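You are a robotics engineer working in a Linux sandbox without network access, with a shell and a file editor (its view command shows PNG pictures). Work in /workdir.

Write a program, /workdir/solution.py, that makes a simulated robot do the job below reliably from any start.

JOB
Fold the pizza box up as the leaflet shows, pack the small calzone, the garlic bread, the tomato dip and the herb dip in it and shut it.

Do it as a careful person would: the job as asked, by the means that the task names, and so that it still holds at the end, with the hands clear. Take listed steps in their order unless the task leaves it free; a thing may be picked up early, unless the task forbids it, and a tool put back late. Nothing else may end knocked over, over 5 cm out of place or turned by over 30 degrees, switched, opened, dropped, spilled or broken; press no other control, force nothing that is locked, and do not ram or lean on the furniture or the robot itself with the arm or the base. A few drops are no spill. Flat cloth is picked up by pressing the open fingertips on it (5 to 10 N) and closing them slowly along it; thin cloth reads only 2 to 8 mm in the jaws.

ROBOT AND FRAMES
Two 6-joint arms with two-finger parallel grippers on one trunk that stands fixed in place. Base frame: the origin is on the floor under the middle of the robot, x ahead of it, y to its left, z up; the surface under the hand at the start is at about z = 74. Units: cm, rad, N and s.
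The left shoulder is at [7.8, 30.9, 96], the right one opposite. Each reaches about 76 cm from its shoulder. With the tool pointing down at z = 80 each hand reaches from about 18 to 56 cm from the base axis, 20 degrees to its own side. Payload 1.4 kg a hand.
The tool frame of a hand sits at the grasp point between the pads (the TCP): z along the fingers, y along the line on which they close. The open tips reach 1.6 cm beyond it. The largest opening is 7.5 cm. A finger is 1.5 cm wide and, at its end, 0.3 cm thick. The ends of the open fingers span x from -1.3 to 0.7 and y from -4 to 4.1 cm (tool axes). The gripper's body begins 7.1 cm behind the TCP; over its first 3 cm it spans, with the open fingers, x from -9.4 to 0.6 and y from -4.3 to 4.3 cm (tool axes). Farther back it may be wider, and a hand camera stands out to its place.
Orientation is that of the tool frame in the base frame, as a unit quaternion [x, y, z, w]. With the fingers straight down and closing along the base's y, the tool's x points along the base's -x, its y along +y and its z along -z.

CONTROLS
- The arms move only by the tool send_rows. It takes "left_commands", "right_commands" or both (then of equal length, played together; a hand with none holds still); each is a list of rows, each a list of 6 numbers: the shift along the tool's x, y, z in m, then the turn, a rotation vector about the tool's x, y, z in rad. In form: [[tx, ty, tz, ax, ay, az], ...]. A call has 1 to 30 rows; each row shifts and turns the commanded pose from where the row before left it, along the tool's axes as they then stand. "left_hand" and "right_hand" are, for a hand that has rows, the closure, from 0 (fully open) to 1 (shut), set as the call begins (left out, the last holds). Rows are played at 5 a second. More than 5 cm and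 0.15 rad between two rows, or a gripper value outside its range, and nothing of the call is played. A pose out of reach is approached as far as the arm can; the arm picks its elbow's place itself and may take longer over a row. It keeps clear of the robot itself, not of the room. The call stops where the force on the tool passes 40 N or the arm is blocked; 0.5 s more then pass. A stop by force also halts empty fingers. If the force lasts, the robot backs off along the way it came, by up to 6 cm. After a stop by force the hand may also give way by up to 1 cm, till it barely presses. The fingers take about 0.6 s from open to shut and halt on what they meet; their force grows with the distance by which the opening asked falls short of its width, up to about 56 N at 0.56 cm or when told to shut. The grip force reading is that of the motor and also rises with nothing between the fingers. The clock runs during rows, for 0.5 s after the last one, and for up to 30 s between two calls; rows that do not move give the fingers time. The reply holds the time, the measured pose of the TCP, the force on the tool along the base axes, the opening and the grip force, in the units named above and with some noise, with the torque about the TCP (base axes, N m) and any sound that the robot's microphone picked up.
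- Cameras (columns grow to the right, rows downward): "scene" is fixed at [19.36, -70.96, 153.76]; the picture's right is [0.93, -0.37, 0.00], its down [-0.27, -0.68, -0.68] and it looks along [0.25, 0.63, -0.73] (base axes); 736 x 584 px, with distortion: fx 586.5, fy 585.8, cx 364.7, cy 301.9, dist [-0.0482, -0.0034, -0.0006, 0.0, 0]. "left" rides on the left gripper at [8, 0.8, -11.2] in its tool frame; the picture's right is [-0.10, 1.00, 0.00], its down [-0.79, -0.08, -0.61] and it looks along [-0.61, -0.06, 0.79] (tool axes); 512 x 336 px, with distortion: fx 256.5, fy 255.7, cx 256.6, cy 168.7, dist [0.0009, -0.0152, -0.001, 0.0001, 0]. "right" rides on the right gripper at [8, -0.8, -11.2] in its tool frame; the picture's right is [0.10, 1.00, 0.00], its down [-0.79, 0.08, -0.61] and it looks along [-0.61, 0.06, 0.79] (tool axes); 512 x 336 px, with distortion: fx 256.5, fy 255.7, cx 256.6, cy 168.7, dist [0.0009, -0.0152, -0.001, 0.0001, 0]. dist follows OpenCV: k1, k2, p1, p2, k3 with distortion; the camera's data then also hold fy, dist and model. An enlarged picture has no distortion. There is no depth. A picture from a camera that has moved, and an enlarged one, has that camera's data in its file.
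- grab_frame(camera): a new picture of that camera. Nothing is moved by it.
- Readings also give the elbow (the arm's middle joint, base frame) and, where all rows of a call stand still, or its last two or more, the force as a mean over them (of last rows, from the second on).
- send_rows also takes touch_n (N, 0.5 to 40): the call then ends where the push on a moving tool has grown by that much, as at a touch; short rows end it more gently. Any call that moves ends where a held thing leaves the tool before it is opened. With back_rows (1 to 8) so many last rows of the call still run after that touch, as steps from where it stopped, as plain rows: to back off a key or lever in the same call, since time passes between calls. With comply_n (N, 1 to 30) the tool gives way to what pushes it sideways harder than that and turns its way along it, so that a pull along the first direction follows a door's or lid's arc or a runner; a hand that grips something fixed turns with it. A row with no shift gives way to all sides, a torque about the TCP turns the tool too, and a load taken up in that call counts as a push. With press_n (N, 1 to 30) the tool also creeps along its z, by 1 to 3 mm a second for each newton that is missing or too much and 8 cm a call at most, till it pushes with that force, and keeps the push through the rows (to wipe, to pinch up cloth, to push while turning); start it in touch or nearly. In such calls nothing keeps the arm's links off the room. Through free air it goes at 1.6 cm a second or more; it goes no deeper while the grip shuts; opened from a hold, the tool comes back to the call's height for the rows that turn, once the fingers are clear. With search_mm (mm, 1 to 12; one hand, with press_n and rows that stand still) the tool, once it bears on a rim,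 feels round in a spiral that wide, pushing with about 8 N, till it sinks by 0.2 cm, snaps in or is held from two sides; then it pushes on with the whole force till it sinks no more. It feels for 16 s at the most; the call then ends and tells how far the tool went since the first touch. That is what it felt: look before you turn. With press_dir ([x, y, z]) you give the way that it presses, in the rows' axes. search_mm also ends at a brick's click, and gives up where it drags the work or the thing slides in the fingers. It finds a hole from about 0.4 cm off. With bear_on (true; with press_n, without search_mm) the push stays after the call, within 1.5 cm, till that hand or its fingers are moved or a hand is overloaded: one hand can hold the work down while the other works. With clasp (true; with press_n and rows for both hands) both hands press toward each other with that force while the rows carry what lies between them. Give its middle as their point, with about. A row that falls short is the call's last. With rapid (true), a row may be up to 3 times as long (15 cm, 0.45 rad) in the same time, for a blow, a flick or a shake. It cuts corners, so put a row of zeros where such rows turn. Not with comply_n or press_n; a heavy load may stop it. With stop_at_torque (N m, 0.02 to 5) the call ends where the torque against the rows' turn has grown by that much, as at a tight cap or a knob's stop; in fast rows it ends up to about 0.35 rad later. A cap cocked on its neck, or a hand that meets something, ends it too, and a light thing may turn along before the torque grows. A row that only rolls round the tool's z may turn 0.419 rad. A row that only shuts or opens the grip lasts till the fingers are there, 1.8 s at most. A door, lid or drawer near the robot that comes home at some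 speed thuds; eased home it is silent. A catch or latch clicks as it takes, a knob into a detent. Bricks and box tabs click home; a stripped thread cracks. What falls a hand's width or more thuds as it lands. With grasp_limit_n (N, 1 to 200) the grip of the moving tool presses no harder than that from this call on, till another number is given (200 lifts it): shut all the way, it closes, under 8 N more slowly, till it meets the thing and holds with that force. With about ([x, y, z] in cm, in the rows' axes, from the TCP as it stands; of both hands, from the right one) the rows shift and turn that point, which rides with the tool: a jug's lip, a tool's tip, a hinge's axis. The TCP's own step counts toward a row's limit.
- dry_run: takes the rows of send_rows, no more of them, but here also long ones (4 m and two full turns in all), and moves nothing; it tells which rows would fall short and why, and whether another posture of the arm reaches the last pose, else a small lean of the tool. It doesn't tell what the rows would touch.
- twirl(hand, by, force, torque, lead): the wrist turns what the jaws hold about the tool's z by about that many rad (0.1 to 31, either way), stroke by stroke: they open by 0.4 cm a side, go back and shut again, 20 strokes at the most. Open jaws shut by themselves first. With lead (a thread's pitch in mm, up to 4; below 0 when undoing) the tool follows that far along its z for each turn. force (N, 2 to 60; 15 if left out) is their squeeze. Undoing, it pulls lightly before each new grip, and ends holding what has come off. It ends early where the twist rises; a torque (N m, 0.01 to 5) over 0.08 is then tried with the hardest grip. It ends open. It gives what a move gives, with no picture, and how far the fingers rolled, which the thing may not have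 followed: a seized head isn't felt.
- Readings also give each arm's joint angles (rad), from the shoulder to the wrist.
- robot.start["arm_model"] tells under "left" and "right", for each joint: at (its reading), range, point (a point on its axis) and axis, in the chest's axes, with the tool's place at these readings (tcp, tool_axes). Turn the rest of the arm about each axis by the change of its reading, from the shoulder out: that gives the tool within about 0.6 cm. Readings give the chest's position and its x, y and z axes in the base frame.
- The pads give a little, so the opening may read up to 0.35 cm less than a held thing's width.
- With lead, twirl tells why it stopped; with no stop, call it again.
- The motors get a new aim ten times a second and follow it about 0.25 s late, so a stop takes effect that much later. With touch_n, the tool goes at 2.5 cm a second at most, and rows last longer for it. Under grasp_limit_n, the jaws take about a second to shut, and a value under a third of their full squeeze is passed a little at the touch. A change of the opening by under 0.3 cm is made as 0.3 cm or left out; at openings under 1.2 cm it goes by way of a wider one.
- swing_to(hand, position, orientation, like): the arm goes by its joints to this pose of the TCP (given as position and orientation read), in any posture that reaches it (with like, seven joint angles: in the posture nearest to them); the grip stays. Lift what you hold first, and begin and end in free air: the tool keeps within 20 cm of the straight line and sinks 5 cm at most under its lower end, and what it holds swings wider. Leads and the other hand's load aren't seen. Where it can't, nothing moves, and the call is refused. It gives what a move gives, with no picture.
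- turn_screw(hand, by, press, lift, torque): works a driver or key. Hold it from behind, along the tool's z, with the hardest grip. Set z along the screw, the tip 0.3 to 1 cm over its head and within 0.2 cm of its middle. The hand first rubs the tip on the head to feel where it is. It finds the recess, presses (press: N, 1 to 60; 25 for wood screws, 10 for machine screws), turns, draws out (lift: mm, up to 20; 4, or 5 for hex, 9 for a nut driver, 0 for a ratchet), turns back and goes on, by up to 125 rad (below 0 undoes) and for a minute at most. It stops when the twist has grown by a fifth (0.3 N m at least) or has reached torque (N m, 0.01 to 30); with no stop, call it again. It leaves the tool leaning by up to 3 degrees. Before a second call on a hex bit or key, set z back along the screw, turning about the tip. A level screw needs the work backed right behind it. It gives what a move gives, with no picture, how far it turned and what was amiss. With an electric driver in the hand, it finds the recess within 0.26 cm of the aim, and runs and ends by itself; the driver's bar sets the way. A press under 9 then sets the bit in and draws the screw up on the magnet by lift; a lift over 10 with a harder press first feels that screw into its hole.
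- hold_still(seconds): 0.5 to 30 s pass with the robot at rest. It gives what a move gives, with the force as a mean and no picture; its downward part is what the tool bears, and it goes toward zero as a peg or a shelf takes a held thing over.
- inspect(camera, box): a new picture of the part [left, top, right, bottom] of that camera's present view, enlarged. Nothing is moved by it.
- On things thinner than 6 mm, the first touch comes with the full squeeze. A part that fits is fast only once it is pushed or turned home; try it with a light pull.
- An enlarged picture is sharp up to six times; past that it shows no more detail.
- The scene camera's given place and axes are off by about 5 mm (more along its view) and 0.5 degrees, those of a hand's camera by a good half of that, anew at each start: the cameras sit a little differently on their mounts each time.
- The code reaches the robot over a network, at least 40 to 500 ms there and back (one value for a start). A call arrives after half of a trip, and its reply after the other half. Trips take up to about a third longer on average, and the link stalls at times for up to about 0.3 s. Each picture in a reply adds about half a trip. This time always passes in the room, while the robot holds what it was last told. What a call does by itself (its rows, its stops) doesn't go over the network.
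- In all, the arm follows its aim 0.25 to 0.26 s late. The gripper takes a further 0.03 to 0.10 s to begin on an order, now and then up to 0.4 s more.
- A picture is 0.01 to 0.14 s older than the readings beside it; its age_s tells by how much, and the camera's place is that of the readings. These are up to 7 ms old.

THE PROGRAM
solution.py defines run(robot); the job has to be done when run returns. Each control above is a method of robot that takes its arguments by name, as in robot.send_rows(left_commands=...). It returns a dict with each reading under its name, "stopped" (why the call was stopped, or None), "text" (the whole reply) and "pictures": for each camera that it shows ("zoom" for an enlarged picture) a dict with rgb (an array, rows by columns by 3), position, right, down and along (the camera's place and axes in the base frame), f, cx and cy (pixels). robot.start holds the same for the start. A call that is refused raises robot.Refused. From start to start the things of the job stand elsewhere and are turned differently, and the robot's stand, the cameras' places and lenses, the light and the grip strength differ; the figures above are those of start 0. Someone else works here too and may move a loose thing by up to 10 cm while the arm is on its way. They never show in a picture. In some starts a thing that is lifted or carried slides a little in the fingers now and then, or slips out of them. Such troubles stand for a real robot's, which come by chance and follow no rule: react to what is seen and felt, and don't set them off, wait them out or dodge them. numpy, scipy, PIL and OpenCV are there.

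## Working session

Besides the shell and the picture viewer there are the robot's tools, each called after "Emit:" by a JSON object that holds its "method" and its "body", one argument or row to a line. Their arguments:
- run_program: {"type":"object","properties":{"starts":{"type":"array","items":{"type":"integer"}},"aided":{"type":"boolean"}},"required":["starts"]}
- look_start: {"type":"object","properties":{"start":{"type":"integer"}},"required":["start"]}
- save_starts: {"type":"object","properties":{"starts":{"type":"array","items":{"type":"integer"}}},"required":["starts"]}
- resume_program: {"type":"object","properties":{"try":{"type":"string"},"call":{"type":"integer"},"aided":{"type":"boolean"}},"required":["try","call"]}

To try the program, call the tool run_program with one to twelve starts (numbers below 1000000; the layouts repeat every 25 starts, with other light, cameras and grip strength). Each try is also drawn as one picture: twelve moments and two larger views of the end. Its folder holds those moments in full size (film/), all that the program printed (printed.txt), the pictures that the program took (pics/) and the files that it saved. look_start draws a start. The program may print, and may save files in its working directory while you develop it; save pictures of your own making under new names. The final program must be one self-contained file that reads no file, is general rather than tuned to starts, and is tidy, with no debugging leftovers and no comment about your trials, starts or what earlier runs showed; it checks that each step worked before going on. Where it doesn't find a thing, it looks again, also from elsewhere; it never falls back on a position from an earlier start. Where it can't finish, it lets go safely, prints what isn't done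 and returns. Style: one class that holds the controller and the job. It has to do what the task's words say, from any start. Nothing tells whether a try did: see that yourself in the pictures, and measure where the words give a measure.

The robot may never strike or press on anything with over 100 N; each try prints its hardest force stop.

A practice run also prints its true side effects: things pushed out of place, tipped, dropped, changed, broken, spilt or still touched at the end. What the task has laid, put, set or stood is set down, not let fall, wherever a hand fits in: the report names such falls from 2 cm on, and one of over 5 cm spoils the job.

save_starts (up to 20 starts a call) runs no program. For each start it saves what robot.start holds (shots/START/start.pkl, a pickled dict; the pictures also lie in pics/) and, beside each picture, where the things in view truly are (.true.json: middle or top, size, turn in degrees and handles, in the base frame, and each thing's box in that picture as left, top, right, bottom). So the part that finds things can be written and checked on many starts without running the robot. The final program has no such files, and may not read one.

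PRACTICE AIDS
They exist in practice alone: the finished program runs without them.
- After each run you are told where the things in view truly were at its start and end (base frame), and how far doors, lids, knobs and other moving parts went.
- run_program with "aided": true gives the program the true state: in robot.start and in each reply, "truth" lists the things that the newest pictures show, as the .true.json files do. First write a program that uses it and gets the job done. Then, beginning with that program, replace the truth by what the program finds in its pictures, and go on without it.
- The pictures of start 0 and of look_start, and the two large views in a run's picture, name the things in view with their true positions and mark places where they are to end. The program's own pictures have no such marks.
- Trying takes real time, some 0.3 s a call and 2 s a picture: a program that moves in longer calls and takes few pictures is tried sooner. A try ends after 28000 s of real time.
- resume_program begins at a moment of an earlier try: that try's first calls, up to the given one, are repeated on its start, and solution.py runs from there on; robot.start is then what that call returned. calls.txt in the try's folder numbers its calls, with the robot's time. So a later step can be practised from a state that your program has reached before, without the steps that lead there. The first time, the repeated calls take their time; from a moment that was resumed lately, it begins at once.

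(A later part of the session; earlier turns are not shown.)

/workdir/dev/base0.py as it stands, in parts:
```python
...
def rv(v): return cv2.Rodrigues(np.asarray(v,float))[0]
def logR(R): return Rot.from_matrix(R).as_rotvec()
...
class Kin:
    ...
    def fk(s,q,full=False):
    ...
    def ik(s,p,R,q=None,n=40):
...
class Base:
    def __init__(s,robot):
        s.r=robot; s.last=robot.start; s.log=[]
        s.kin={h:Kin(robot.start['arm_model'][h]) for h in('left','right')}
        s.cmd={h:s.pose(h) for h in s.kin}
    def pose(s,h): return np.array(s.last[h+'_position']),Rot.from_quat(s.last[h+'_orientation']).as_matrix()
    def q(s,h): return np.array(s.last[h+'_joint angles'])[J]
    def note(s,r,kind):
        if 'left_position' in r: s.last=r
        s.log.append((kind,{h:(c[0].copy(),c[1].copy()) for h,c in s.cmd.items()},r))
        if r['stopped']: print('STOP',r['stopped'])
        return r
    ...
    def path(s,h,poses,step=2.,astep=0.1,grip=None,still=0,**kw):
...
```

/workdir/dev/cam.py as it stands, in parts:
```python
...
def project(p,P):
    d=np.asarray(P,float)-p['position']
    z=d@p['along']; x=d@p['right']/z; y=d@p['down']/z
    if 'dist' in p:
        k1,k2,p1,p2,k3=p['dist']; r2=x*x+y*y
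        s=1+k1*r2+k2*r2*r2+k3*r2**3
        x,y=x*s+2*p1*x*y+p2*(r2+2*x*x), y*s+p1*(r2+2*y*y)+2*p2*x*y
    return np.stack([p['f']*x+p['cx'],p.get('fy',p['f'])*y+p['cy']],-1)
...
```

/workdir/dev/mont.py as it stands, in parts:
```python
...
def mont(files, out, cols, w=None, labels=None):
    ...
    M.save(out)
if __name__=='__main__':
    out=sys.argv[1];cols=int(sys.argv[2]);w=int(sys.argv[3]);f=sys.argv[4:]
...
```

```bash
cd /workdir; cat > dev/fit0.py <<'E'
import sys; sys.path.insert(0,'/workdir/dev')
from cam import *
from base0 import *
HALF=[(0,-20.4),(3.55,-20.4),(3.75,-20.7),(6.85,-20.7),(7.08,-20.4),(9.05,-20.4),(9.4,-15.1),(9.8,-15.1),None,(9.98,-15.77),(13.25,-15.77),(14.35,-13.75),(14.35,-9.9),(14.52,-9.9),(14.52,9.9),(14.35,9.9),(14.35,13.5),(13.28,15.53),(9.98,15.53),None,(10.95,16.7),(11.7,17.6),(12.4,18.7),(13.3,20.35),(13.3,32.25),(9.27,33.75),None,(8.72,34.45),(7.55,38.57),(0,38.57)]
def outline(step=0.5):
    P=[];N=[]
    for a,b in zip(HALF,HALF[1:]):
        if a is None or b is None: continue
        a=np.array(a);b=np.array(b);L=np.linalg.norm(b-a)
        if L<0.6: continue
        n=max(1,int(L/step));t=(b-a)/L
        for k in range(n):
            p=a+(b-a)*(k+.5)/n
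            for s in(1,-1): P.append([s*p[0],p[1],0.28]);N.append([s*t[1],-t[0],0])
    return np.array(P),np.array(N)
OP,ON=outline()
def chroma(rgb):
    f=cv2.GaussianBlur(rgb.astype(np.float32),(0,0),0.8)
    return (f[...,0]-f[...,2]),f.max(-1)
def withpose(p,pos,R):
    q=dict(p);q['position']=pos;q['right'],q['down'],q['along']=R.T;return q
def camR(p): return Rot.from_matrix(np.array([p['right'],p['down'],p['along']]).T).as_matrix()
def fitcam(p,box,dbg=None):
    Rb=rv([0,0,box[2]]);P=OP@Rb.T+[box[0],box[1],74];N=ON@Rb.T
    C,V=chroma(p['rgb']);h,w=C.shape
    Cn=C/(V+10)
    pos=p['position'].copy();R=camR(p);pos0=pos.copy();R0=R.copy()
    for rad in(40,40,30,20,12,8,5,4,3,3):
        q=withpose(p,pos,R);uv=project(q,P)
        T=np.cross(N,[0,0,1]);t=project(q,P+.05*T)-uv;t/=np.linalg.norm(t,axis=1)[:,None];n=np.c_[t[:,1],-t[:,0]]
        n*=np.sign(((project(q,P+.05*N)-uv)*n).sum(1))[:,None]
        dcam=(P-pos)@R
        ok=(dcam[:,2]>2)&(np.abs(dcam[:,:2]/dcam[:,2:]).max(1)<1.2)&(uv[:,0]>3)&(uv[:,0]<w-4)&(uv[:,1]>3)&(uv[:,1]<h-4)
        s=np.arange(-rad-3,rad+3.1,.5);G=(uv[:,None]+s[None,:,None]*n[:,None]).astype(np.float32)
        c,v,cn=[cv2.remap(a,G[...,0],G[...,1],cv2.INTER_LINEAR,borderMode=cv2.BORDER_REPLICATE) for a in(C,V,Cn)]
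        g=(c[:,4:-8]-c[:,8:-4])*(v[:,12:]>0.5*v[:,:-12])*(cn[:,:-12]>.25)*(cn[:,12:]<cn[:,:-12]-.12)
        k=g.argmax(1);ok&=g.max(1)>8;d=s[6:-6][k]
        if ok.sum()<25: return None
        tgt=uv+d[:,None]*n
        for it in range(4):
            def res(x): return ((project(withpose(p,pos+x[:3],rv(x[3:])@R),P[ok])-tgt[ok])*n[ok]).sum(1)
            r=res(np.zeros(6));Jm=np.array([(res(np.eye(6)[i]*1e-4)-r)/1e-4 for i in range(6)]).T
            sc=max(.5,rad/4);wt=1/(1+(r/sc)**2)/sc**2
            pr=np.array([1/1.5]*3+[1/.1]*3)**2*(10 if rad>10 else 1)
            H=Jm.T@(Jm*wt[:,None])+np.diag(pr)
            x=-np.linalg.solve(H,Jm.T@(wt*r)+pr*np.r_[pos-pos0,logR(R@R0.T)])
            pos=pos+x[:3];R=rv(x[3:])@R
    if dbg is not None:
        im=p['rgb'].copy()
        for u,o in zip(project(withpose(p,pos,R),P),ok):
            if abs(u).max()<1e4: cv2.circle(im,tuple(np.round(u).astype(int).tolist()),1,(0,255,0) if o else (255,0,0),-1)
        dbg.append(im)
    return pos,R,(np.abs(r)<1).sum(),np.median(np.abs(r)),np.sqrt(np.diag(np.linalg.inv(H)))
if __name__=='__main__':
    import json
    from mont import mont
    box=json.load(open('dev/poses.json'))['0']
    for run in sys.argv[1:]:
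        st,log=pickle.load(open(run+'/log.pkl','rb'));dbg=[];data=[]
        for kind,cmd,r in log:
            if kind!='grab': continue
            h=list(r['pictures'])[0];p=r['pictures'][h]
            if 'left_position' not in r: r=prev(log,r) if 0 else [x[2] for x in log[:[id(y[2]) for y in log].index(id(r))] if 'left_position' in x[2]][-1]
            f=fitcam(p,box,dbg)
            if f is None: continue
            K=Kin(st['arm_model'][h]);q=np.array(r[h+'_joint angles'])[J]
            tp=np.array(r[h+'_position']);dR=f[1]@camR(p).T
            tt=f[0]+dR@(tp-p['position'])
            pp,RR,Jm,_=K.fk(q,True)
            dq=np.linalg.solve(Jm,np.r_[tt-tp,logR(dR)])
            if f[2]>60 and f[4][:3].max()<.15:
                print(h[0],'q',q,'dTCP',tt-tp,'rot',np.degrees(logR(dR)).round(1),'dq',(dq*1000).round().astype(int),f[2],'%.2f'%f[3])
                data.append((h,q,tp,tt,dR,K.ik(*cmd[h],q)[0],pp-tp))
        pickle.dump((st['arm_model'],data),open(run+'/cal.pkl','wb'))
        mont(dbg[::4],'tmp/m.jpg',4,400)
E
python3 dev/fit0.py runs/005_start25 > /dev/null;  python3 dev/fit0.py runs/005_start0
```

```text
r q [0.56 1.   1.15 1.3  1.79 0.03] dTCP [ 0.64 -0.03 -0.68] rot [ 1.2 -1.  -1.9] dq [-17  11  -5 -29 -13  12] 89 0.06
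r q [ 0.18  0.53  1.76  0.57  1.25 -0.21] dTCP [ 0.67 -0.05 -0.03] rot [ 0.8 -0.  -1.1] dq [-10  17 -23  -2 -10  14] 141 0.04
r q [ 0.17  0.43  1.97  0.54  1.5  -0.51] dTCP [ 0.67  0.21 -0.04] rot [ 1.2 -0.5 -1.3] dq [ -7  14 -20  -7 -15  19] 210 0.02
r q [ 0.71  0.46  1.66  0.48  1.49 -0.15] dTCP [0.46 0.22 0.04] rot [ 0.7  0.2 -0.7] dq [ -6  13 -18  -1  -7  10] 139 0.02
r q [0.35 0.27 1.81 0.83 1.57 1.42] dTCP [ 0.05 -0.37 -0.22] rot [ 0.9 -0.4 -0.8] dq [-15 -12  30 -30 -12   1] 143 0.02
r q [ 0.84  1.03  0.94  0.85  1.42 -0.48] dTCP [ 0.38  0.3  -0.23] rot [ 0.5  0.3 -1.1] dq [ -4  25 -39   8  -5  18] 88 0.04
r q [ 0.07  0.14  1.99  0.61  1.55 -1.03] dTCP [ 0.44  0.53 -0.08] rot [ 1.2 -0.5 -0.8] dq [  7  12 -10 -12 -10  28] 209 0.02
r q [0.29 0.23 2.35 0.14 1.48 0.79] dTCP [ 0.61 -0.49  0.03] rot [ 0.8 -0.6 -1.1] dq [-25   5   0 -18 -11  -2] 151 0.05
r q [ 0.35  0.74  1.17  1.22  1.59 -0.84] dTCP [ 0.34  0.53 -0.41] rot [ 1.1 -0.8 -1.5] dq [  2   7  -1 -26 -13  28] 135 0.02
r q [0.66 1.09 0.89 0.82 1.36 1.42] dTCP [ 0.2  -0.38 -0.5 ] rot [ 0.5 -0.  -0.9] dq [ -8 -14  52 -45  -3  10] 63 0.07
r q [ 0.25  0.91  0.86  1.28  1.1  -0.77] dTCP [ 0.39  0.62 -0.22] rot [ 0.7  0.  -1. ] dq [  6  19 -24  -9  -9  26] 169 0.01
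r q [ 0.4   0.89  0.9   1.15  1.43 -0.7 ] dTCP [ 0.4   0.44 -0.34] rot [ 1.   0.2 -1. ] dq [ -1  26 -34   1 -13  21] 157 0.03
r q [ 0.49  0.75  1.43  0.89  1.12 -0.87] dTCP [ 0.3   0.48 -0.12] rot [ 0.5  0.  -1.4] dq [  3  10 -10 -16  -6  30] 124 0.04
l q [0.52 0.84 1.2  0.71 1.33 0.95] dTCP [ 0.1   0.95 -0.69] rot [1.6 4.  1.1] dq [-20  53 -83 103 -10   4] 102 0.01
l q [ 0.78  0.89  1.09  0.73  1.65 -1.19] dTCP [ 0.17  1.65 -0.99] rot [2.1 2.9 1.5] dq [-26  27 -33  68  -9   4] 114 0.02
l q [0.86 0.74 1.3  1.04 1.98 0.18] dTCP [ 0.46  1.33 -0.38] rot [2.3 2.1 1.7] dq [-30  35 -39  57  -2  -1] 199 0.01
l q [ 0.49  0.76  1.44  0.8   1.18 -0.76] dTCP [-0.34  0.95 -0.29] rot [1.9 3.7 1.4] dq [-16  37 -54  85   0  10] 97 0.05
l q [ 0.8   0.46  1.59  0.88  1.61 -0.14] dTCP [ 0.2   1.35 -0.42] rot [2.4 2.8 1.5] dq [-30  32 -32  64  -6  -2] 137 0.04
l q [0.67 1.   0.82 1.3  1.4  1.38] dTCP [ 0.62  1.06 -0.25] rot [2.3 2.8 1.3] dq [ -24   79 -137  123    1   -1] 114 0.04
l q [0.49 0.6  1.62 0.64 1.39 0.87] dTCP [ 0.1   0.88 -0.44] rot [1.5 3.8 1.2] dq [-22  45 -63  89  -8   2] 131 0.02
l q [0.91 1.15 0.62 1.07 1.65 0.01] dTCP [ 0.32  1.48 -0.64] rot [2.8 2.5 1.5] dq [ -23   63 -106  108   -3    5] 132 0.02
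l q [0.72 0.36 1.84 0.65 1.7  1.37] dTCP [ 0.33  1.11 -0.61] rot [1.8 3.1 1.2] dq [-32  36 -40  64 -14  -8] 140 0.02
l q [0.29 0.39 2.2  0.22 1.35 1.35] dTCP [ 0.26  0.62 -0.21] rot [0.5 3.9 1.2] dq [-23  36 -64  95 -12   2] 99 0.05
l q [0.29 0.83 1.38 0.56 1.16 0.01] dTCP [-0.04  0.78 -0.17] rot [0.7 4.2 1.3] dq [-18  46 -87 111  -7   9] 122 0.02
l q [0.43 1.16 0.63 1.41 1.23 0.28] dTCP [-0.03  0.94 -0.02] rot [1.5 3.9 1.9] dq [ -21   95 -168  142   -6   12] 127 0.03
l q [ 0.38  0.47  1.63  1.21  1.13 -0.72] dTCP [0.1  0.67 0.27] rot [1.7 3.3 1.4] dq [-20  46 -61  78   4   6] 153 0.01
```

View /workdir/tmp/m.jpg

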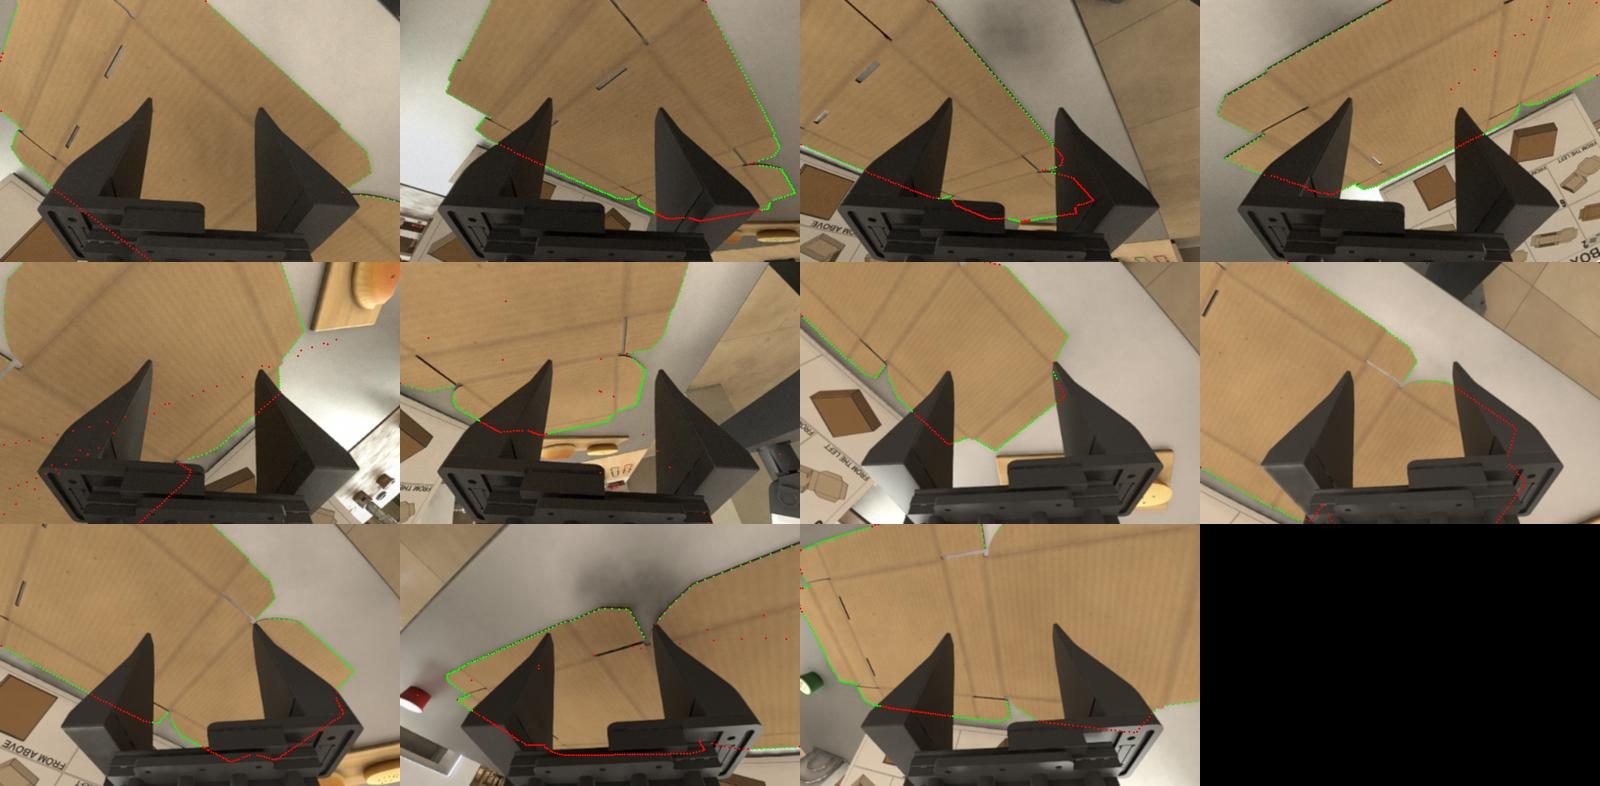

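```bash
cd /workdir; cat > dev/cal0.py <<'E'
import sys; sys.path.insert(0,'/workdir/dev')
from base0 import *
def sk(v): return np.array([[0,-v[2],v[1]],[v[2],0,-v[0]],[-v[1],v[0],0]])
for run in sys.argv[1:]:
    am,data=pickle.load(open(run+'/cal.pkl','rb'))
    for hh in('right','left'):
        K=Kin(am[hh]);blocks={k:[] for k in('off','mount','sag','lash','base')};y=[]
        for h,q,tp,tt,dR,qc,e in data:
            if h!=hh: continue
            p,R,Jm,P=K.fk(q,True)
            blocks['off'].append(Jm*.03)
            M=np.zeros((6,6));M[:3,:3]=R*.3;M[3:,3:]=R*.006;blocks['mount'].append(M)
            coms=[(P[1]+P[2])/2,(P[2]+P[3])/2,(P[4]+P[3])/2,(P[5]+P[4])/2,(P[5]*2+p)/3];ms=[1.3,1.,.45,.4,.7]
            tq=np.array([sum(m*9.8*np.cross((c-P[j])/100,[0,0,-1])@Jm[3:,j] for i,(c,m) in enumerate(zip(coms,ms)) if i+1>=j) for j in range(6)])
            blocks['sag'].append(Jm*tq*.01)
            blocks['lash'].append(Jm*np.sign(qc-q)*.005)
            M=np.eye(6);M[:3,3:]=-sk(p-[47,-14,74]);blocks['base'].append(M*[.5,.5,.5,.01,.01,.01])
            y.append(np.r_[tt-tp,logR(dR)])
        W=np.tile([1/.07]*3+[1/.003]*3,len(y));y=np.concatenate(y)
        print(run,hh,'fk err',np.abs([d[6] for d in data if d[0]==hh]).max(0))
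        for ks in(['off','mount'],['off','mount','sag'],['off','mount','sag','lash'],['off','mount','base'],['off','mount','sag','lash','base']):
            A=np.hstack([np.vstack(blocks[k]) for k in ks]);Aw=A*W[:,None]
            x=np.linalg.solve(Aw.T@Aw+np.eye(A.shape[1]),Aw.T@(y*W));r=(y-A@x).reshape(-1,6)
            print('  ',len(ks),ks[-1],r[:,:3].std(0),np.degrees(r[:,3:].std(0)),' | '.join(' '.join('%.1f'%v for v in x[i:i+6]) for i in range(0,len(x),6)))
E
python3 dev/cal0.py runs/005_start0 runs/005_start25
```

```text
runs/005_start0 right fk err [0.03 0.04 0.05]
   2 mount [0.13 0.12 0.1 ] [0.29 0.18 0.25] -0.1 0.0 0.3 -0.6 -0.3 0.6 | -1.7 -0.9 0.3 -0.1 -0.8 0.2
   3 sag [0.07 0.13 0.04] [0.15 0.21 0.22] -0.1 -0.9 -0.1 -0.5 -0.3 0.6 | -1.6 -1.0 1.5 -0.1 -0.4 0.2 | 0.0 0.2 0.3 1.0 1.7 0.5
   4 lash [0.06 0.09 0.03] [0.1  0.18 0.14] -0.1 -0.9 0.1 -0.5 -0.3 0.5 | -1.9 -0.9 1.4 -0.1 -0.7 0.2 | 0.0 0.2 0.2 0.9 1.2 0.1 | -0.5 -0.2 -0.2 -0.2 -0.5 -0.4
   3 base [0.08 0.11 0.1 ] [0.26 0.18 0.19] -0.1 0.4 -0.0 -0.3 -0.5 0.7 | -1.8 -0.9 0.4 -0.2 -0.4 0.2 | 0.1 -0.2 0.5 -0.3 -1.3 0.2
   5 base [0.04 0.07 0.04] [0.07 0.13 0.1 ] -0.2 -0.3 0.2 -0.3 -0.6 0.6 | -1.9 -0.9 1.2 -0.2 -0.6 0.2 | 0.0 0.1 -0.1 1.0 0.8 0.0 | -0.4 -0.5 -0.3 -0.2 -0.6 -0.2 | 0.2 -0.2 0.5 -0.4 -1.2 0.2
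runs/005_start0 left fk err [0.04 0.04 0.07]
   2 mount [0.19 0.19 0.16] [0.25 0.32 0.16] -0.8 1.0 -1.5 2.5 -0.2 0.1 | -0.2 -0.5 0.6 -0.4 1.0 0.0
   3 sag [0.15 0.17 0.15] [0.36 0.26 0.16] -0.8 1.3 -2.0 2.4 -0.1 0.1 | -0.2 -0.5 0.7 -0.2 1.0 0.0 | 0.0 -0.1 0.3 1.2 -1.0 -0.1
   4 lash [0.11 0.16 0.11] [0.37 0.25 0.13] -0.8 0.9 -2.0 2.4 -0.1 0.1 | -0.3 -0.6 0.7 -0.1 0.8 0.0 | 0.0 0.0 0.2 1.6 -1.0 -0.2 | -0.3 -0.3 0.5 -0.1 -0.0 -0.0
   3 base [0.13 0.09 0.1 ] [0.11 0.18 0.16] -0.6 0.5 0.1 1.6 -0.3 0.8 | 0.1 -0.4 0.1 -0.4 0.4 -0.1 | 1.6 -0.1 0.6 0.4 -0.7 -1.2
   5 base [0.09 0.05 0.06] [0.11 0.1  0.11] -0.6 0.3 -0.6 1.7 -0.2 0.7 | -0.0 -0.5 0.3 -0.3 0.4 -0.1 | 0.0 0.1 0.2 1.1 -0.2 0.1 | -0.4 -0.2 0.4 -0.2 -0.2 -0.0 | 1.6 -0.1 0.8 0.0 -0.8 -1.1
runs/005_start25 right fk err [0.05 0.06 0.06]
   2 mount [0.13 0.1  0.11] [0.3  0.18 0.25] -0.1 -0.0 0.3 -0.5 -0.3 0.4 | 0.4 0.6 -0.9 -0.9 -0.4 0.0
   3 sag [0.07 0.11 0.03] [0.14 0.21 0.23] -0.1 -1.0 -0.0 -0.4 -0.4 0.4 | 0.4 0.5 0.4 -0.9 0.0 0.0 | 0.0 0.2 0.2 1.2 1.7 0.5
   4 lash [0.05 0.04 0.03] [0.08 0.19 0.08] -0.1 -1.0 0.1 -0.4 -0.4 0.4 | 0.2 0.6 0.3 -0.9 -0.3 0.0 | 0.0 0.2 0.2 1.1 0.9 0.2 | -0.5 -0.1 -0.2 -0.2 -0.5 -0.5
   3 base [0.09 0.1  0.08] [0.27 0.18 0.21] -0.1 0.4 -0.1 -0.3 -0.5 0.5 | 0.2 0.6 -0.7 -1.0 -0.1 0.1 | 0.1 -0.3 0.6 -0.2 -1.3 0.2
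   5 base [0.04 0.04 0.03] [0.05 0.12 0.06] -0.2 -0.3 0.0 -0.4 -0.5 0.4 | 0.1 0.6 0.2 -1.0 -0.1 0.0 | 0.0 0.1 0.1 1.1 0.7 0.1 | -0.5 -0.3 -0.2 -0.2 -0.6 -0.3 | 0.1 -0.2 0.7 -0.0 -1.0 0.1
runs/005_start25 left fk err [0.05 0.06 0.08]
   2 mount [0.21 0.23 0.15] [0.27 0.32 0.17] -0.9 1.0 -1.5 2.5 -0.2 0.1 | 0.4 -0.8 1.4 0.5 0.2 0.1
   3 sag [0.16 0.21 0.14] [0.39 0.25 0.17] -0.9 1.2 -1.7 2.5 -0.1 0.1 | 0.4 -0.9 1.6 0.7 0.1 0.1 | 0.0 -0.1 0.1 1.4 -1.0 0.0
   4 lash [0.14 0.2  0.13] [0.38 0.24 0.16] -0.9 0.9 -1.5 2.6 -0.1 0.1 | 0.4 -0.8 1.7 0.6 -0.0 0.0 | 0.0 0.0 -0.1 1.8 -1.7 0.1 | -0.1 -0.1 0.6 -0.3 -0.3 0.1
   3 base [0.12 0.09 0.07] [0.14 0.2  0.17] -0.6 0.3 0.2 1.7 -0.3 0.8 | 0.7 -0.7 0.7 0.7 -0.4 -0.1 | 1.8 -0.2 0.3 0.6 -0.7 -1.2
   5 base [0.1  0.07 0.06] [0.09 0.16 0.12] -0.6 0.0 -0.2 1.7 -0.3 0.8 | 0.7 -0.7 1.1 0.5 -0.3 -0.1 | 0.0 0.1 0.2 0.8 0.1 0.3 | -0.3 -0.5 -0.3 -0.2 -0.2 -0.0 | 1.8 -0.2 0.4 0.4 -0.7 -1.3
```

```bash
cd /workdir
cat > dev/base.py <<'E'
import numpy as np, pickle, cv2, time
from scipy.spatial.transform import Rotation as Rot
np.set_printoptions(precision=2,suppress=True,linewidth=200)
def rv(v): return cv2.Rodrigues(np.asarray(v,float))[0]
def logR(R): return Rot.from_matrix(R).as_rotvec()
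def rz(d): return rv([0,0,np.radians(d)])
def ry(d): return rv([0,np.radians(d),0])
def rx(d): return rv([np.radians(d),0,0])
def unit(v): v=np.asarray(v,float); return v/np.linalg.norm(v)
def sk(v): return np.array([[0,-v[2],v[1]],[v[2],0,-v[0]],[-v[1],v[0],0]])
def cosd(a): return np.cos(np.radians(a))
def sind(a): return np.sin(np.radians(a))
def A(*a): return np.array(a,float)
DOWN=np.diag([-1.,1,-1])
J=[0,1,3,4,5,6]
HANDS=('left','right')
class Kin:
    PRIOR=np.r_[[.6,.6,.6,.012,.012,.03],np.tile([.15,.15,.15,.006,.006,.03],5),[.003,.003,.015,.015],[.003]*6,[.3]*3,[.006]*3]
    def __init__(s,m,chest=(0,0,96.)):
        s.at=np.array(m['at'])[J]; s.rng=np.array(m['range'])[J]
        s.pt=np.array(m['point'])[J]+chest; s.ax=np.array(m['axis'])[J]; s.ax/=np.linalg.norm(s.ax,axis=1)[:,None]
        s.p0=np.array(m['tcp'])+chest; s.R0=Rot.from_matrix(np.array(m['tool_axes']).T).as_matrix()
        s.x=np.zeros(52)
        refs=[A(1,0,0),s.pt[2]-s.pt[1],s.pt[3]-s.pt[2],s.ax[4],s.ax[5],s.R0[:,0]]
        refs=[A(1,0,0),A(0,0,1)]+refs[1:3]+[s.ax[3],s.ax[4]]
        s.fr=[]
        for a,r in zip(s.ax,refs):
            u=unit(r-a*(a@r)); s.fr.append(np.array([u,np.cross(a,u),a]).T)
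    def chain(s,q,x=None):
        R=np.eye(3);t=np.zeros(3);F=[];P=[]
        for i in range(6):
            Ri=rv(s.ax[i]*(q[i]-s.at[i]))
            if x is not None:
                t=t+R@s.fr[i]@x[6*i:6*i+3]; Ri=rv(s.fr[i]@x[6*i+3:6*i+6])@Ri
            F.append(R@s.fr[i]);P.append(R@s.pt[i]+t)
            t=t+R@(s.pt[i]-Ri@s.pt[i]);R=R@Ri
        return R@s.p0+t,R@s.R0,np.array(F),np.array(P)
    def jac(s,q):
        p,R,F,P=s.chain(q);a=F[:,:,2]
        return np.vstack([np.cross(a,p-P).T,a.T])
    def grav(s,q):
        p,R,F,P=s.chain(q)
        c=np.vstack([(P[1:5]+P[2:6])/2,(P[5]*2+p)/3]);m=A(1.3,1,.45,.4,.7)
        M=np.cumsum(m[::-1])[::-1][:4];C=np.cumsum((c*m[:,None])[::-1],0)[::-1][:4]
        d=C-M[:,None]*P[1:5];a=F[1:5,:,2]
        return .098*(-d[:,1]*a[:,0]+d[:,0]*a[:,1])
    def fk(s,q): return s.chain(q)[:2]
    def true(s,q,lash=0,full=False):
        g=s.grav(q);qq=q+np.r_[0,g*s.x[36:40],0]+lash*s.x[40:46]
        p,R,F,P=s.chain(qq,s.x)
        if not full: return p,R
        B=np.zeros((6,52))
        for i in range(6):
            B[:3,6*i:6*i+3]=F[i];B[:3,6*i+3:6*i+6]=-sk(p-P[i])@F[i];B[3:,6*i+3:6*i+6]=F[i]
        Jm=B[:,5:36:6];B[:,36:40]=Jm[:,1:5]*g;B[:,40:46]=Jm*lash
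        B[:3,46:49]=R;B[3:,49:52]=R
        return p+R@s.x[46:49],R@rv(s.x[49:52]),B
    def ik(s,p,R,q=None,n=40,true=True):
        q=(s.at if q is None else np.array(q)).copy()
        W=np.array([1,1,1,15,15,15.])
        for i in range(n):
            pp,RR=s.true(q) if true else s.fk(q)
            e=np.r_[p-pp,logR(R@RR.T)]*W
            if np.linalg.norm(e)<1e-2: break
            Jw=s.jac(q)*W[:,None]
            d=np.linalg.solve(Jw.T@Jw+0.5*np.eye(6),Jw.T@e)
            d*=min(1,0.5/np.abs(d).max())
            q=np.clip(q+d,s.rng[:,0]+.03,s.rng[:,1]-.03)
        return q,np.linalg.norm(e)
    def solve(s,p,R,q=None):
        best=None
        az=np.arctan2(p[1]-s.pt[0,1],p[0]-s.pt[0,0])*s.ax[0,2]
        for q0 in ([] if q is None else [q])+[A(az,.6,1.4,.8,1.57,r) for r in(0,1.5,-1.5)]:
            r=s.ik(p,R,q0)
            if r[1]<.02: return r
            if best is None or r[1]<best[1]: best=r
        return best
FPOS=A(7,28,16,21,17,13)/1000
FNEG=A(6,33,22,20,17,13)/1000
class Base:
    def __init__(s,robot,cal=None):
        s.r=robot; s.last=robot.start; s.log=[]; s.f=open('log.txt','w')
        s.am=robot.start.get('arm_model') or AM
        s.kin={h:Kin(s.am[h]) for h in HANDS}
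        if cal:
            for h in HANDS: s.kin[h].x=np.array(cal[h])
        s.cmd={h:s.pose(h) for h in s.kin}
        s.qd={h:s.q(h) for h in HANDS}; s.ff={h:np.zeros(6) for h in HANDS}
        s.truth={}; s.note(robot.start,'start')
    def P(s,*a): print(*a,file=s.f,flush=True)
    def pose(s,h): return np.array(s.last[h+'_position']),Rot.from_quat(s.last[h+'_orientation']).as_matrix()
    def q(s,h): return np.array(s.last[h+'_joint angles'])[J]
    def true(s,h): return s.kin[h].true(s.q(h),np.sign(s.ff[h]))
    def note(s,r,kind):
        if 'left_position' in r: s.last=r
        for t in r.get('truth',[]): s.truth[t['name'].replace('pizza box ','')]=dict(t,t=s.last['time_s'])
        s.log.append((kind,{h:(s.qd[h].copy(),s.ff[h].copy()) for h in HANDS},r))
        if r['stopped']: s.P('STOP',r['stopped'])
        for k in r:
            if 'sound' in k or 'heard' in k: s.P('SOUND',k,r[k])
        return r
    def swing(s,h,p,R):
        q,e=s.kin[h].solve(np.array(p,float),R); p,R=s.kin[h].fk(q)
        r=s.r.swing_to(hand=h,position=[float(x) for x in p],orientation=Rot.from_matrix(R).as_quat().tolist())
        s.cmd[h]=(p,R);s.qd[h]=q;s.ff[h]=np.zeros(6); return s.note(r,'swing')
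    def send(s,qs,grip={},**kw):
        seq={h:[s.kin[h].fk(np.clip(q,s.kin[h].rng[:,0]+.002,s.kin[h].rng[:,1]-.002)) for q in v] for h,v in qs.items()}
        n=max(len(v) for v in seq.values());rows={h:[] for h in seq}
        for i in range(n):
            st={};k=1
            for h in seq:
                p,R=s.cmd[h];p1,R1=seq[h][min(i,len(seq[h])-1)];w=logR(R.T@R1);st[h]=(p,R,p1-p,w);s.cmd[h]=(p1,R1)
                k=max(k,int(np.ceil(max(np.linalg.norm(p1-p)/4.9,np.linalg.norm(w)/.148))))
            for h,(p,R,d,w) in st.items():
                rows[h]+=[np.r_[(R@rv(w*j/k)).T@d/k/100,w/k].tolist() for j in range(k)]
        for i in range(0,len(rows[h]),30):
            a={h+'_commands':v[i:i+30] for h,v in rows.items()}
            a.update({h+'_hand':float(g) for h,g in grip.items() if g is not None})
            r=s.note(s.r.send_rows(**a,**kw),'rows')
            if r['stopped']: break
        return r
    def play(s,qs,grip={},still=0,**kw):
        out={}
        for h,v in qs.items():
            out[h]=[]
            for q in v:
                d=q-s.qd[h]
                s.ff[h]=np.clip(s.ff[h]+d*(FPOS+FNEG)/.004,-FNEG,FPOS)
                out[h].append(q+s.ff[h]);s.qd[h]=q
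            out[h]+=out[h][-1:]*still
        return s.send(out,grip,**kw)
    def plan(s,h,poses,step=2.,astep=0.1):
        K=s.kin[h];q=s.qd[h];p,R=K.true(q);seq=[];worst=0
        for (p1,R1) in poses:
            p1=np.array(p1,float); w=logR(R.T@R1)
            n=max(1,int(np.ceil(max(np.linalg.norm(p1-p)/step,np.linalg.norm(w)/astep))))
            for k in range(1,n+1):
                q,e=K.ik(p+(p1-p)*k/n,R@rv(w*k/n),q);seq.append(q);worst=max(worst,e)
            p,R=p1,R1
        if worst>.1: s.P('IK short',h,worst,q)
        return seq
    def path(s,h,poses,step=2.,astep=0.1,grip=None,**kw): return s.play({h:s.plan(h,poses,step,astep)},{h:grip},**kw)
    def move(s,h,p,R=None,**kw): return s.path(h,[(p,s.kin[h].true(s.qd[h])[1] if R is None else R)],**kw)
    def jmove(s,h,p,R,grip=None):
        q,e=s.kin[h].solve(np.array(p,float),R,s.qd[h]);q0=s.qd[h]
        if e>.1: s.P('IK short',h,e,q)
        n=int(np.abs(q-q0).max()/.1)+1
        return s.play({h:[q0+(q-q0)*k/n for k in range(1,n+1)]},{h:grip})
    def settle(s,h,tol=.12,n=4):
        for i in range(n):
            e=s.qd[h]-s.q(h);Jm=s.kin[h].jac(s.qd[h])
            if np.linalg.norm((Jm@e)[:3])<tol: break
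            big=np.abs(e)*np.maximum(np.linalg.norm(Jm[:3],axis=0),10)>tol/2
            ff=s.ff[h]
            new=np.where(np.sign(e)==np.sign(ff),ff+e*.9,np.where(e>0,FPOS,-FNEG)*.85)
            s.ff[h]=np.where(big,new,ff)
            s.send({h:[s.qd[h]+s.ff[h]]})
        return i
    def grip(s,h,g,n=2,**kw): return s.send({h:[s.qd[h]+s.ff[h]]*n},{h:g},**kw)
    def wait(s,t): return s.note(s.r.hold_still(seconds=t),'wait')
    def grab(s,c): return s.note(s.r.grab_frame(camera=c),'grab')
    def zoom(s,P,size=30):
        p=s.r.start['pictures'].get('scene') or SC;d=np.array(P)-p['position'];z=d@p['along']
        u=p['f']*(d@p['right'])/z+p['cx'];v=p['f']*(d@p['down'])/z+p['cy'];w=p['f']*size/z/2
        return s.note(s.r.inspect(camera='scene',box=[int(max(0,u-w)),int(max(0,v-w*.8)),int(min(736,u+w)),int(min(584,v+w*.8))]),'zoom')
    def err(s,h,tag=''):
        p,R=s.true(h);pd,_=s.kin[h].true(s.qd[h])
        s.P(tag,'t',s.last['time_s'],'tip',s.tobox(p+1.6*R[:,2]),'dp',p-pd,'dq',((s.q(h)-s.qd[h])*1000).round().astype(int),'F',s.last[h+'_wrist_force'],s.ang())
    def ang(s):
        b=s.truth['pizza box']
        return ' '.join('%s=%.0f%s'%(''.join(w[0] for w in n.split()),t['now'],'' if t['t']==s.last['time_s'] else '?') for n,t in s.truth.items() if abs(t.get('now',0))>.5)+' box %s %.0f %.0f'%(b['centre'],b['yaw'],b['tilt'])
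    def frame(s):
        t=s.truth;c=np.array(t['pizza box']['centre']);now=t['pizza box']['t']
        L={'left side':(-9.65,0),'right side':(9.65,0),'front wall':(0,-10.18),'back wall':(0,10.17)}
        z=sum(complex(*(np.array(t[n]['pivot'])-c)[:2])*complex(*v).conjugate() for n,v in L.items() if n in t and t[n]['t']==now)+100*np.exp(1j*np.radians(t['pizza box']['yaw']))
        s.bp=A(c[0],c[1],74);s.bR=rv([0,0,np.angle(z)])
    def W(s,p): return s.bp+s.bR@np.array(p,float)
    def tobox(s,p): return s.bR.T@(p-s.bp)
    def tip(s,p,R,off=(0,0,1.6)):
        R=s.bR@R; return s.W(p)-R@np.array(off),R
    def save(s): pickle.dump((s.r.start,s.log),open('log.pkl','wb'))
def tool(z,x):
    z=unit(z);x=unit(np.array(x)-z*(z@np.array(x,float)));return np.array([x,np.cross(z,x),z]).T
E
cat > dev/cal1.py <<'E'
import sys; sys.path.insert(0,'/workdir/dev')
from base import *
am,data=pickle.load(open(sys.argv[1]+'/cal.pkl','rb'));cal={}
for hh in HANDS:
    K=Kin(am[hh]);W=A(*[1/.07]*3,*[1/.003]*3)
    for it in range(5):
        H=np.diag(1/K.PRIOR**2);g=-H@K.x;rs=[]
        for h,q,tp,tt,dR,qc,e in data:
            if h!=hh: continue
            p,R,B=K.true(q,np.sign(qc-q),True);r=np.r_[tt-p,logR(dR@K.fk(q)[1]@R.T)];rs.append(r)
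            B=B*W[:,None];H+=B.T@B;g+=B.T@(r*W)
        K.x+=np.linalg.solve(H,g)
    print(hh,np.std(rs,0)*[1,1,1,57,57,57],(K.x/K.PRIOR).round(1),file=sys.stderr)
    cal[hh]=K.x.round(5).tolist()
print('CAL=',cal)
print('AM=',am)
E
python3 dev/cal1.py runs/005_start0 > dev/cal_0.py
cat > dev/e2.py <<'E'
def run(robot):
    b=Base(robot,CAL); b.frame()
    b.swing('left',[32,30,92],DOWN); b.swing('right',[30,-30,92],DOWN)
    RL=tool([.2,-.5,-1],[-1,0,0])
    b.jmove('left',*b.tip([0,12,6],RL),grip=1); b.err('left','above')
    for i in range(3): b.settle('left',n=1); b.err('left','settle')
    for z in (3,1.5,1,.5,0,-.5,-1,-1.5,-2):
        b.move('left',*b.tip([0,12,z],RL)); b.err('left','z%.1f'%z)
    b.grab('left')
    h='right'
    for tilt in (40,20):
        R=tool([sind(tilt),0,-cosd(tilt)],[0,-1,0])
        b.jmove(h,*b.tip([-16,0,6],R),grip=1); b.err(h,'above')
        b.move(h,*b.tip([-16,0,1.5],R)); b.err(h,'near')
        for i in range(2): b.settle(h,n=1); b.err(h,'settle')
        for z in (.7,.3,0,-.3):
            b.move(h,*b.tip([-16,0,z],R)); b.err(h,'z%.1f'%z)
        b.zoom(b.W([-14,0,2]),18)
        for x in (-15.5,-15,-14.5,-14,-13.5):
            b.move(h,*b.tip([x,0,-.1],R)); b.err(h,'x%.1f'%x)
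        b.grab(h);b.zoom(b.W([-14,0,2]),18)
        for a in (5,10,20,30,45):
            b.move(h,*b.tip([-9.65-3.8*cosd(a),0,3.8*sind(a)],R),step=.3); b.err(h,'a%d'%a)
        b.zoom(b.W([-14,0,2]),18)
        b.move(h,*b.tip([-16,0,3],R)); b.err(h,'back')
        b.wait(3); b.err(h,'back')
    b.move('left',*b.tip([0,12,5],RL))
    b.save()
E
cat dev/base.py dev/cal_0.py dev/e2.py > solution.py
```

```text
left [0.07 0.05 0.04 0.08 0.07 0.09] [ 1.9 -0.5 -0.2  0.2  0.8 -0.2  0.  -0.2  0.2  0.  -0.2  0.2 -1.3  0.1  0.2 -0.5 -0.1 -0.4 -0.6 -0.4  0.2  0.5  0.6  1.5  0.2  0.5  0.5  0.5  0.  -0.2  0.5  0.  -0.1 -0.   0.   0.9  0.4  0.5  0.8
 -0.3 -0.6 -0.2  1.1  0.  -0.7 -0.1 -0.1 -0.5  0.3 -0.2  0.3 -0.1]
right [0.03 0.05 0.03 0.04 0.11 0.09] [ 0.2 -0.1 -0.1 -0.1 -0.8  0.  -0.  -0.7 -0.1  0.  -0.7 -0.2 -0.1 -0.  -0.1 -0.4  0.2  0.1 -1.1  0.1 -0.1  0.5  0.8 -0.4 -0.1  0.2 -0.1 -0.1 -0.6 -0.5 -0.1  0.1  0.6 -0.1 -0.1  0.6  0.3 -0.   0.8
  0.8 -0.7 -0.5 -0.1 -0.1 -0.6 -0.3 -1.8 -0.9  1.1 -0.4 -0.3  0.2]
```

Emit:
{"method": "run_program", "body": {
  "starts": [0],
  "aided": true
}}

```text
start 0: the program ran to its end; ended at 70 s after 65 calls; force stops 0; side effects: none; picture: runs/006_start0/film.png
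truly, at the start (base frame, cm): pizza box middle [47.5, -14.2, 74.1], turned -1.0 degrees; small calzone middle [54.0, 33.8, 76.5], turned 142.0 degrees; pizza box inside top [47.5, -14.0, 74.3], turned -1.0 degrees; garlic bread middle [43.7, 42.0, 76.2], turned 142.0 degrees; tomato dip middle [33.7, -41.8, 75.5], turned -107.0 degrees; herb dip middle [56.1, -43.2, 75.5], turned 125.0 degrees; serving board middle [49.4, 37.6, 74.5], turned 52.0 degrees; pizza box left side middle [35.4, -13.9, 74.1], turned to 0.0 degrees (shut 90.0, open 0.0); pizza box left front ear middle [35.1, -26.7, 74.1], turned to -0.0 degrees (shut 90.0, open 0.0); pizza box left back ear middle [35.7, -1.3, 74.1], turned to 0.0 degrees (shut 90.0, open 0.0); pizza box lid flap middle [48.4, 22.2, 74.1], turned to 0.0 degrees (shut 90.0, open 0.0); pizza box front wall middle [47.2, -26.8, 74.1], turned to -0.0 degrees (shut 90.0, open 0.0); pizza box back wall middle [47.8, -1.6, 74.1], turned to -0.0 degrees (shut 90.0, open 0.0); pizza box wall top middle [47.1, -29.6, 74.1], turned to -0.0 degrees (shut 90.0, open 0.0); pizza box inner wall middle [47.1, -32.4, 74.1], turned to 0.0 degrees (shut 90.0, open 0.0); pizza box left lid wing middle [37.0, 11.1, 74.1], turned to 0.0 degrees (shut 90.0, open 0.0)
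truly, at the end (base frame, cm): pizza box middle [48.0, -14.6, 74.2], turned -1.0 degrees; small calzone middle [54.0, 33.8, 76.5], turned 142.0 degrees; pizza box inside top [48.0, -14.4, 74.3], turned -1.0 degrees; garlic bread middle [43.7, 42.0, 76.2], turned 142.0 degrees; tomato dip middle [33.7, -41.8, 75.5], turned -107.0 degrees; herb dip middle [56.1, -43.2, 75.5], turned 125.0 degrees; pizza box back wall middle [48.2, -2.0, 74.1], turned to -0.0 degrees (shut 90.0, open 0.0); pizza box left side middle [35.8, -14.3, 74.2], turned to 0.0 degrees (shut 90.0, open 0.0); pizza box lid middle [48.5, 10.1, 74.1], turned to 0.0 degrees (shut 90.0, open 0.0); pizza box left back ear middle [36.1, -1.8, 74.2], turned to 0.0 degrees (shut 90.0, open 0.0); pizza box right back ear middle [60.3, -2.3, 74.2], turned to 0.0 degrees (shut 90.0, open 0.0); pizza box left front ear middle [35.6, -27.1, 74.2], turned to 0.0 degrees (shut 90.0, open 0.0); pizza box left lid wing middle [37.4, 10.7, 74.2], turned to 0.0 degrees (shut 90.0, open 0.0); pizza box right lid wing middle [59.6, 10.2, 74.2], turned to 0.0 degrees (shut 90.0, open 0.0); pizza box right side middle [60.1, -14.9, 74.2], turned to 0.0 degrees (shut 90.0, open 0.0); pizza box front wall middle [47.7, -27.2, 74.2], turned to 0.0 degrees (shut 90.0, open 0.0)
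truly, parts that move: pizza box left side turns from 90 (shut) to 0 (open) degrees: 0 at the start, 0 to 0 on the way, 0 at the end; pizza box left front ear turns from 90 (shut) to 0 (open) degrees: -0 at the start, -0 to -0 on the way, 0 at the end; pizza box left back ear turns from 90 (shut) to 0 (open) degrees: 0 at the start, 0 to 0 on the way, 0 at the end; pizza box lid flap turns from 90 (shut) to 0 (open) degrees: 0 at the start, 0 to 0 on the way, -0 at the end; pizza box front wall turns from 90 (shut) to 0 (open) degrees: -0 at the start, -0 to -0 on the way, 0 at the end; pizza box back wall turns from 90 (shut) to 0 (open) degrees: -0 at the start, -0 to -0 on the way, -0 at the end; pizza box wall top turns from 90 (shut) to 0 (open) degrees: -0 at the start, -0 to -0 on the way, -0 at the end; pizza box inner wall turns from 90 (shut) to 0 (open) degrees: 0 at the start, 0 to 0 on the way, 0 at the end
```

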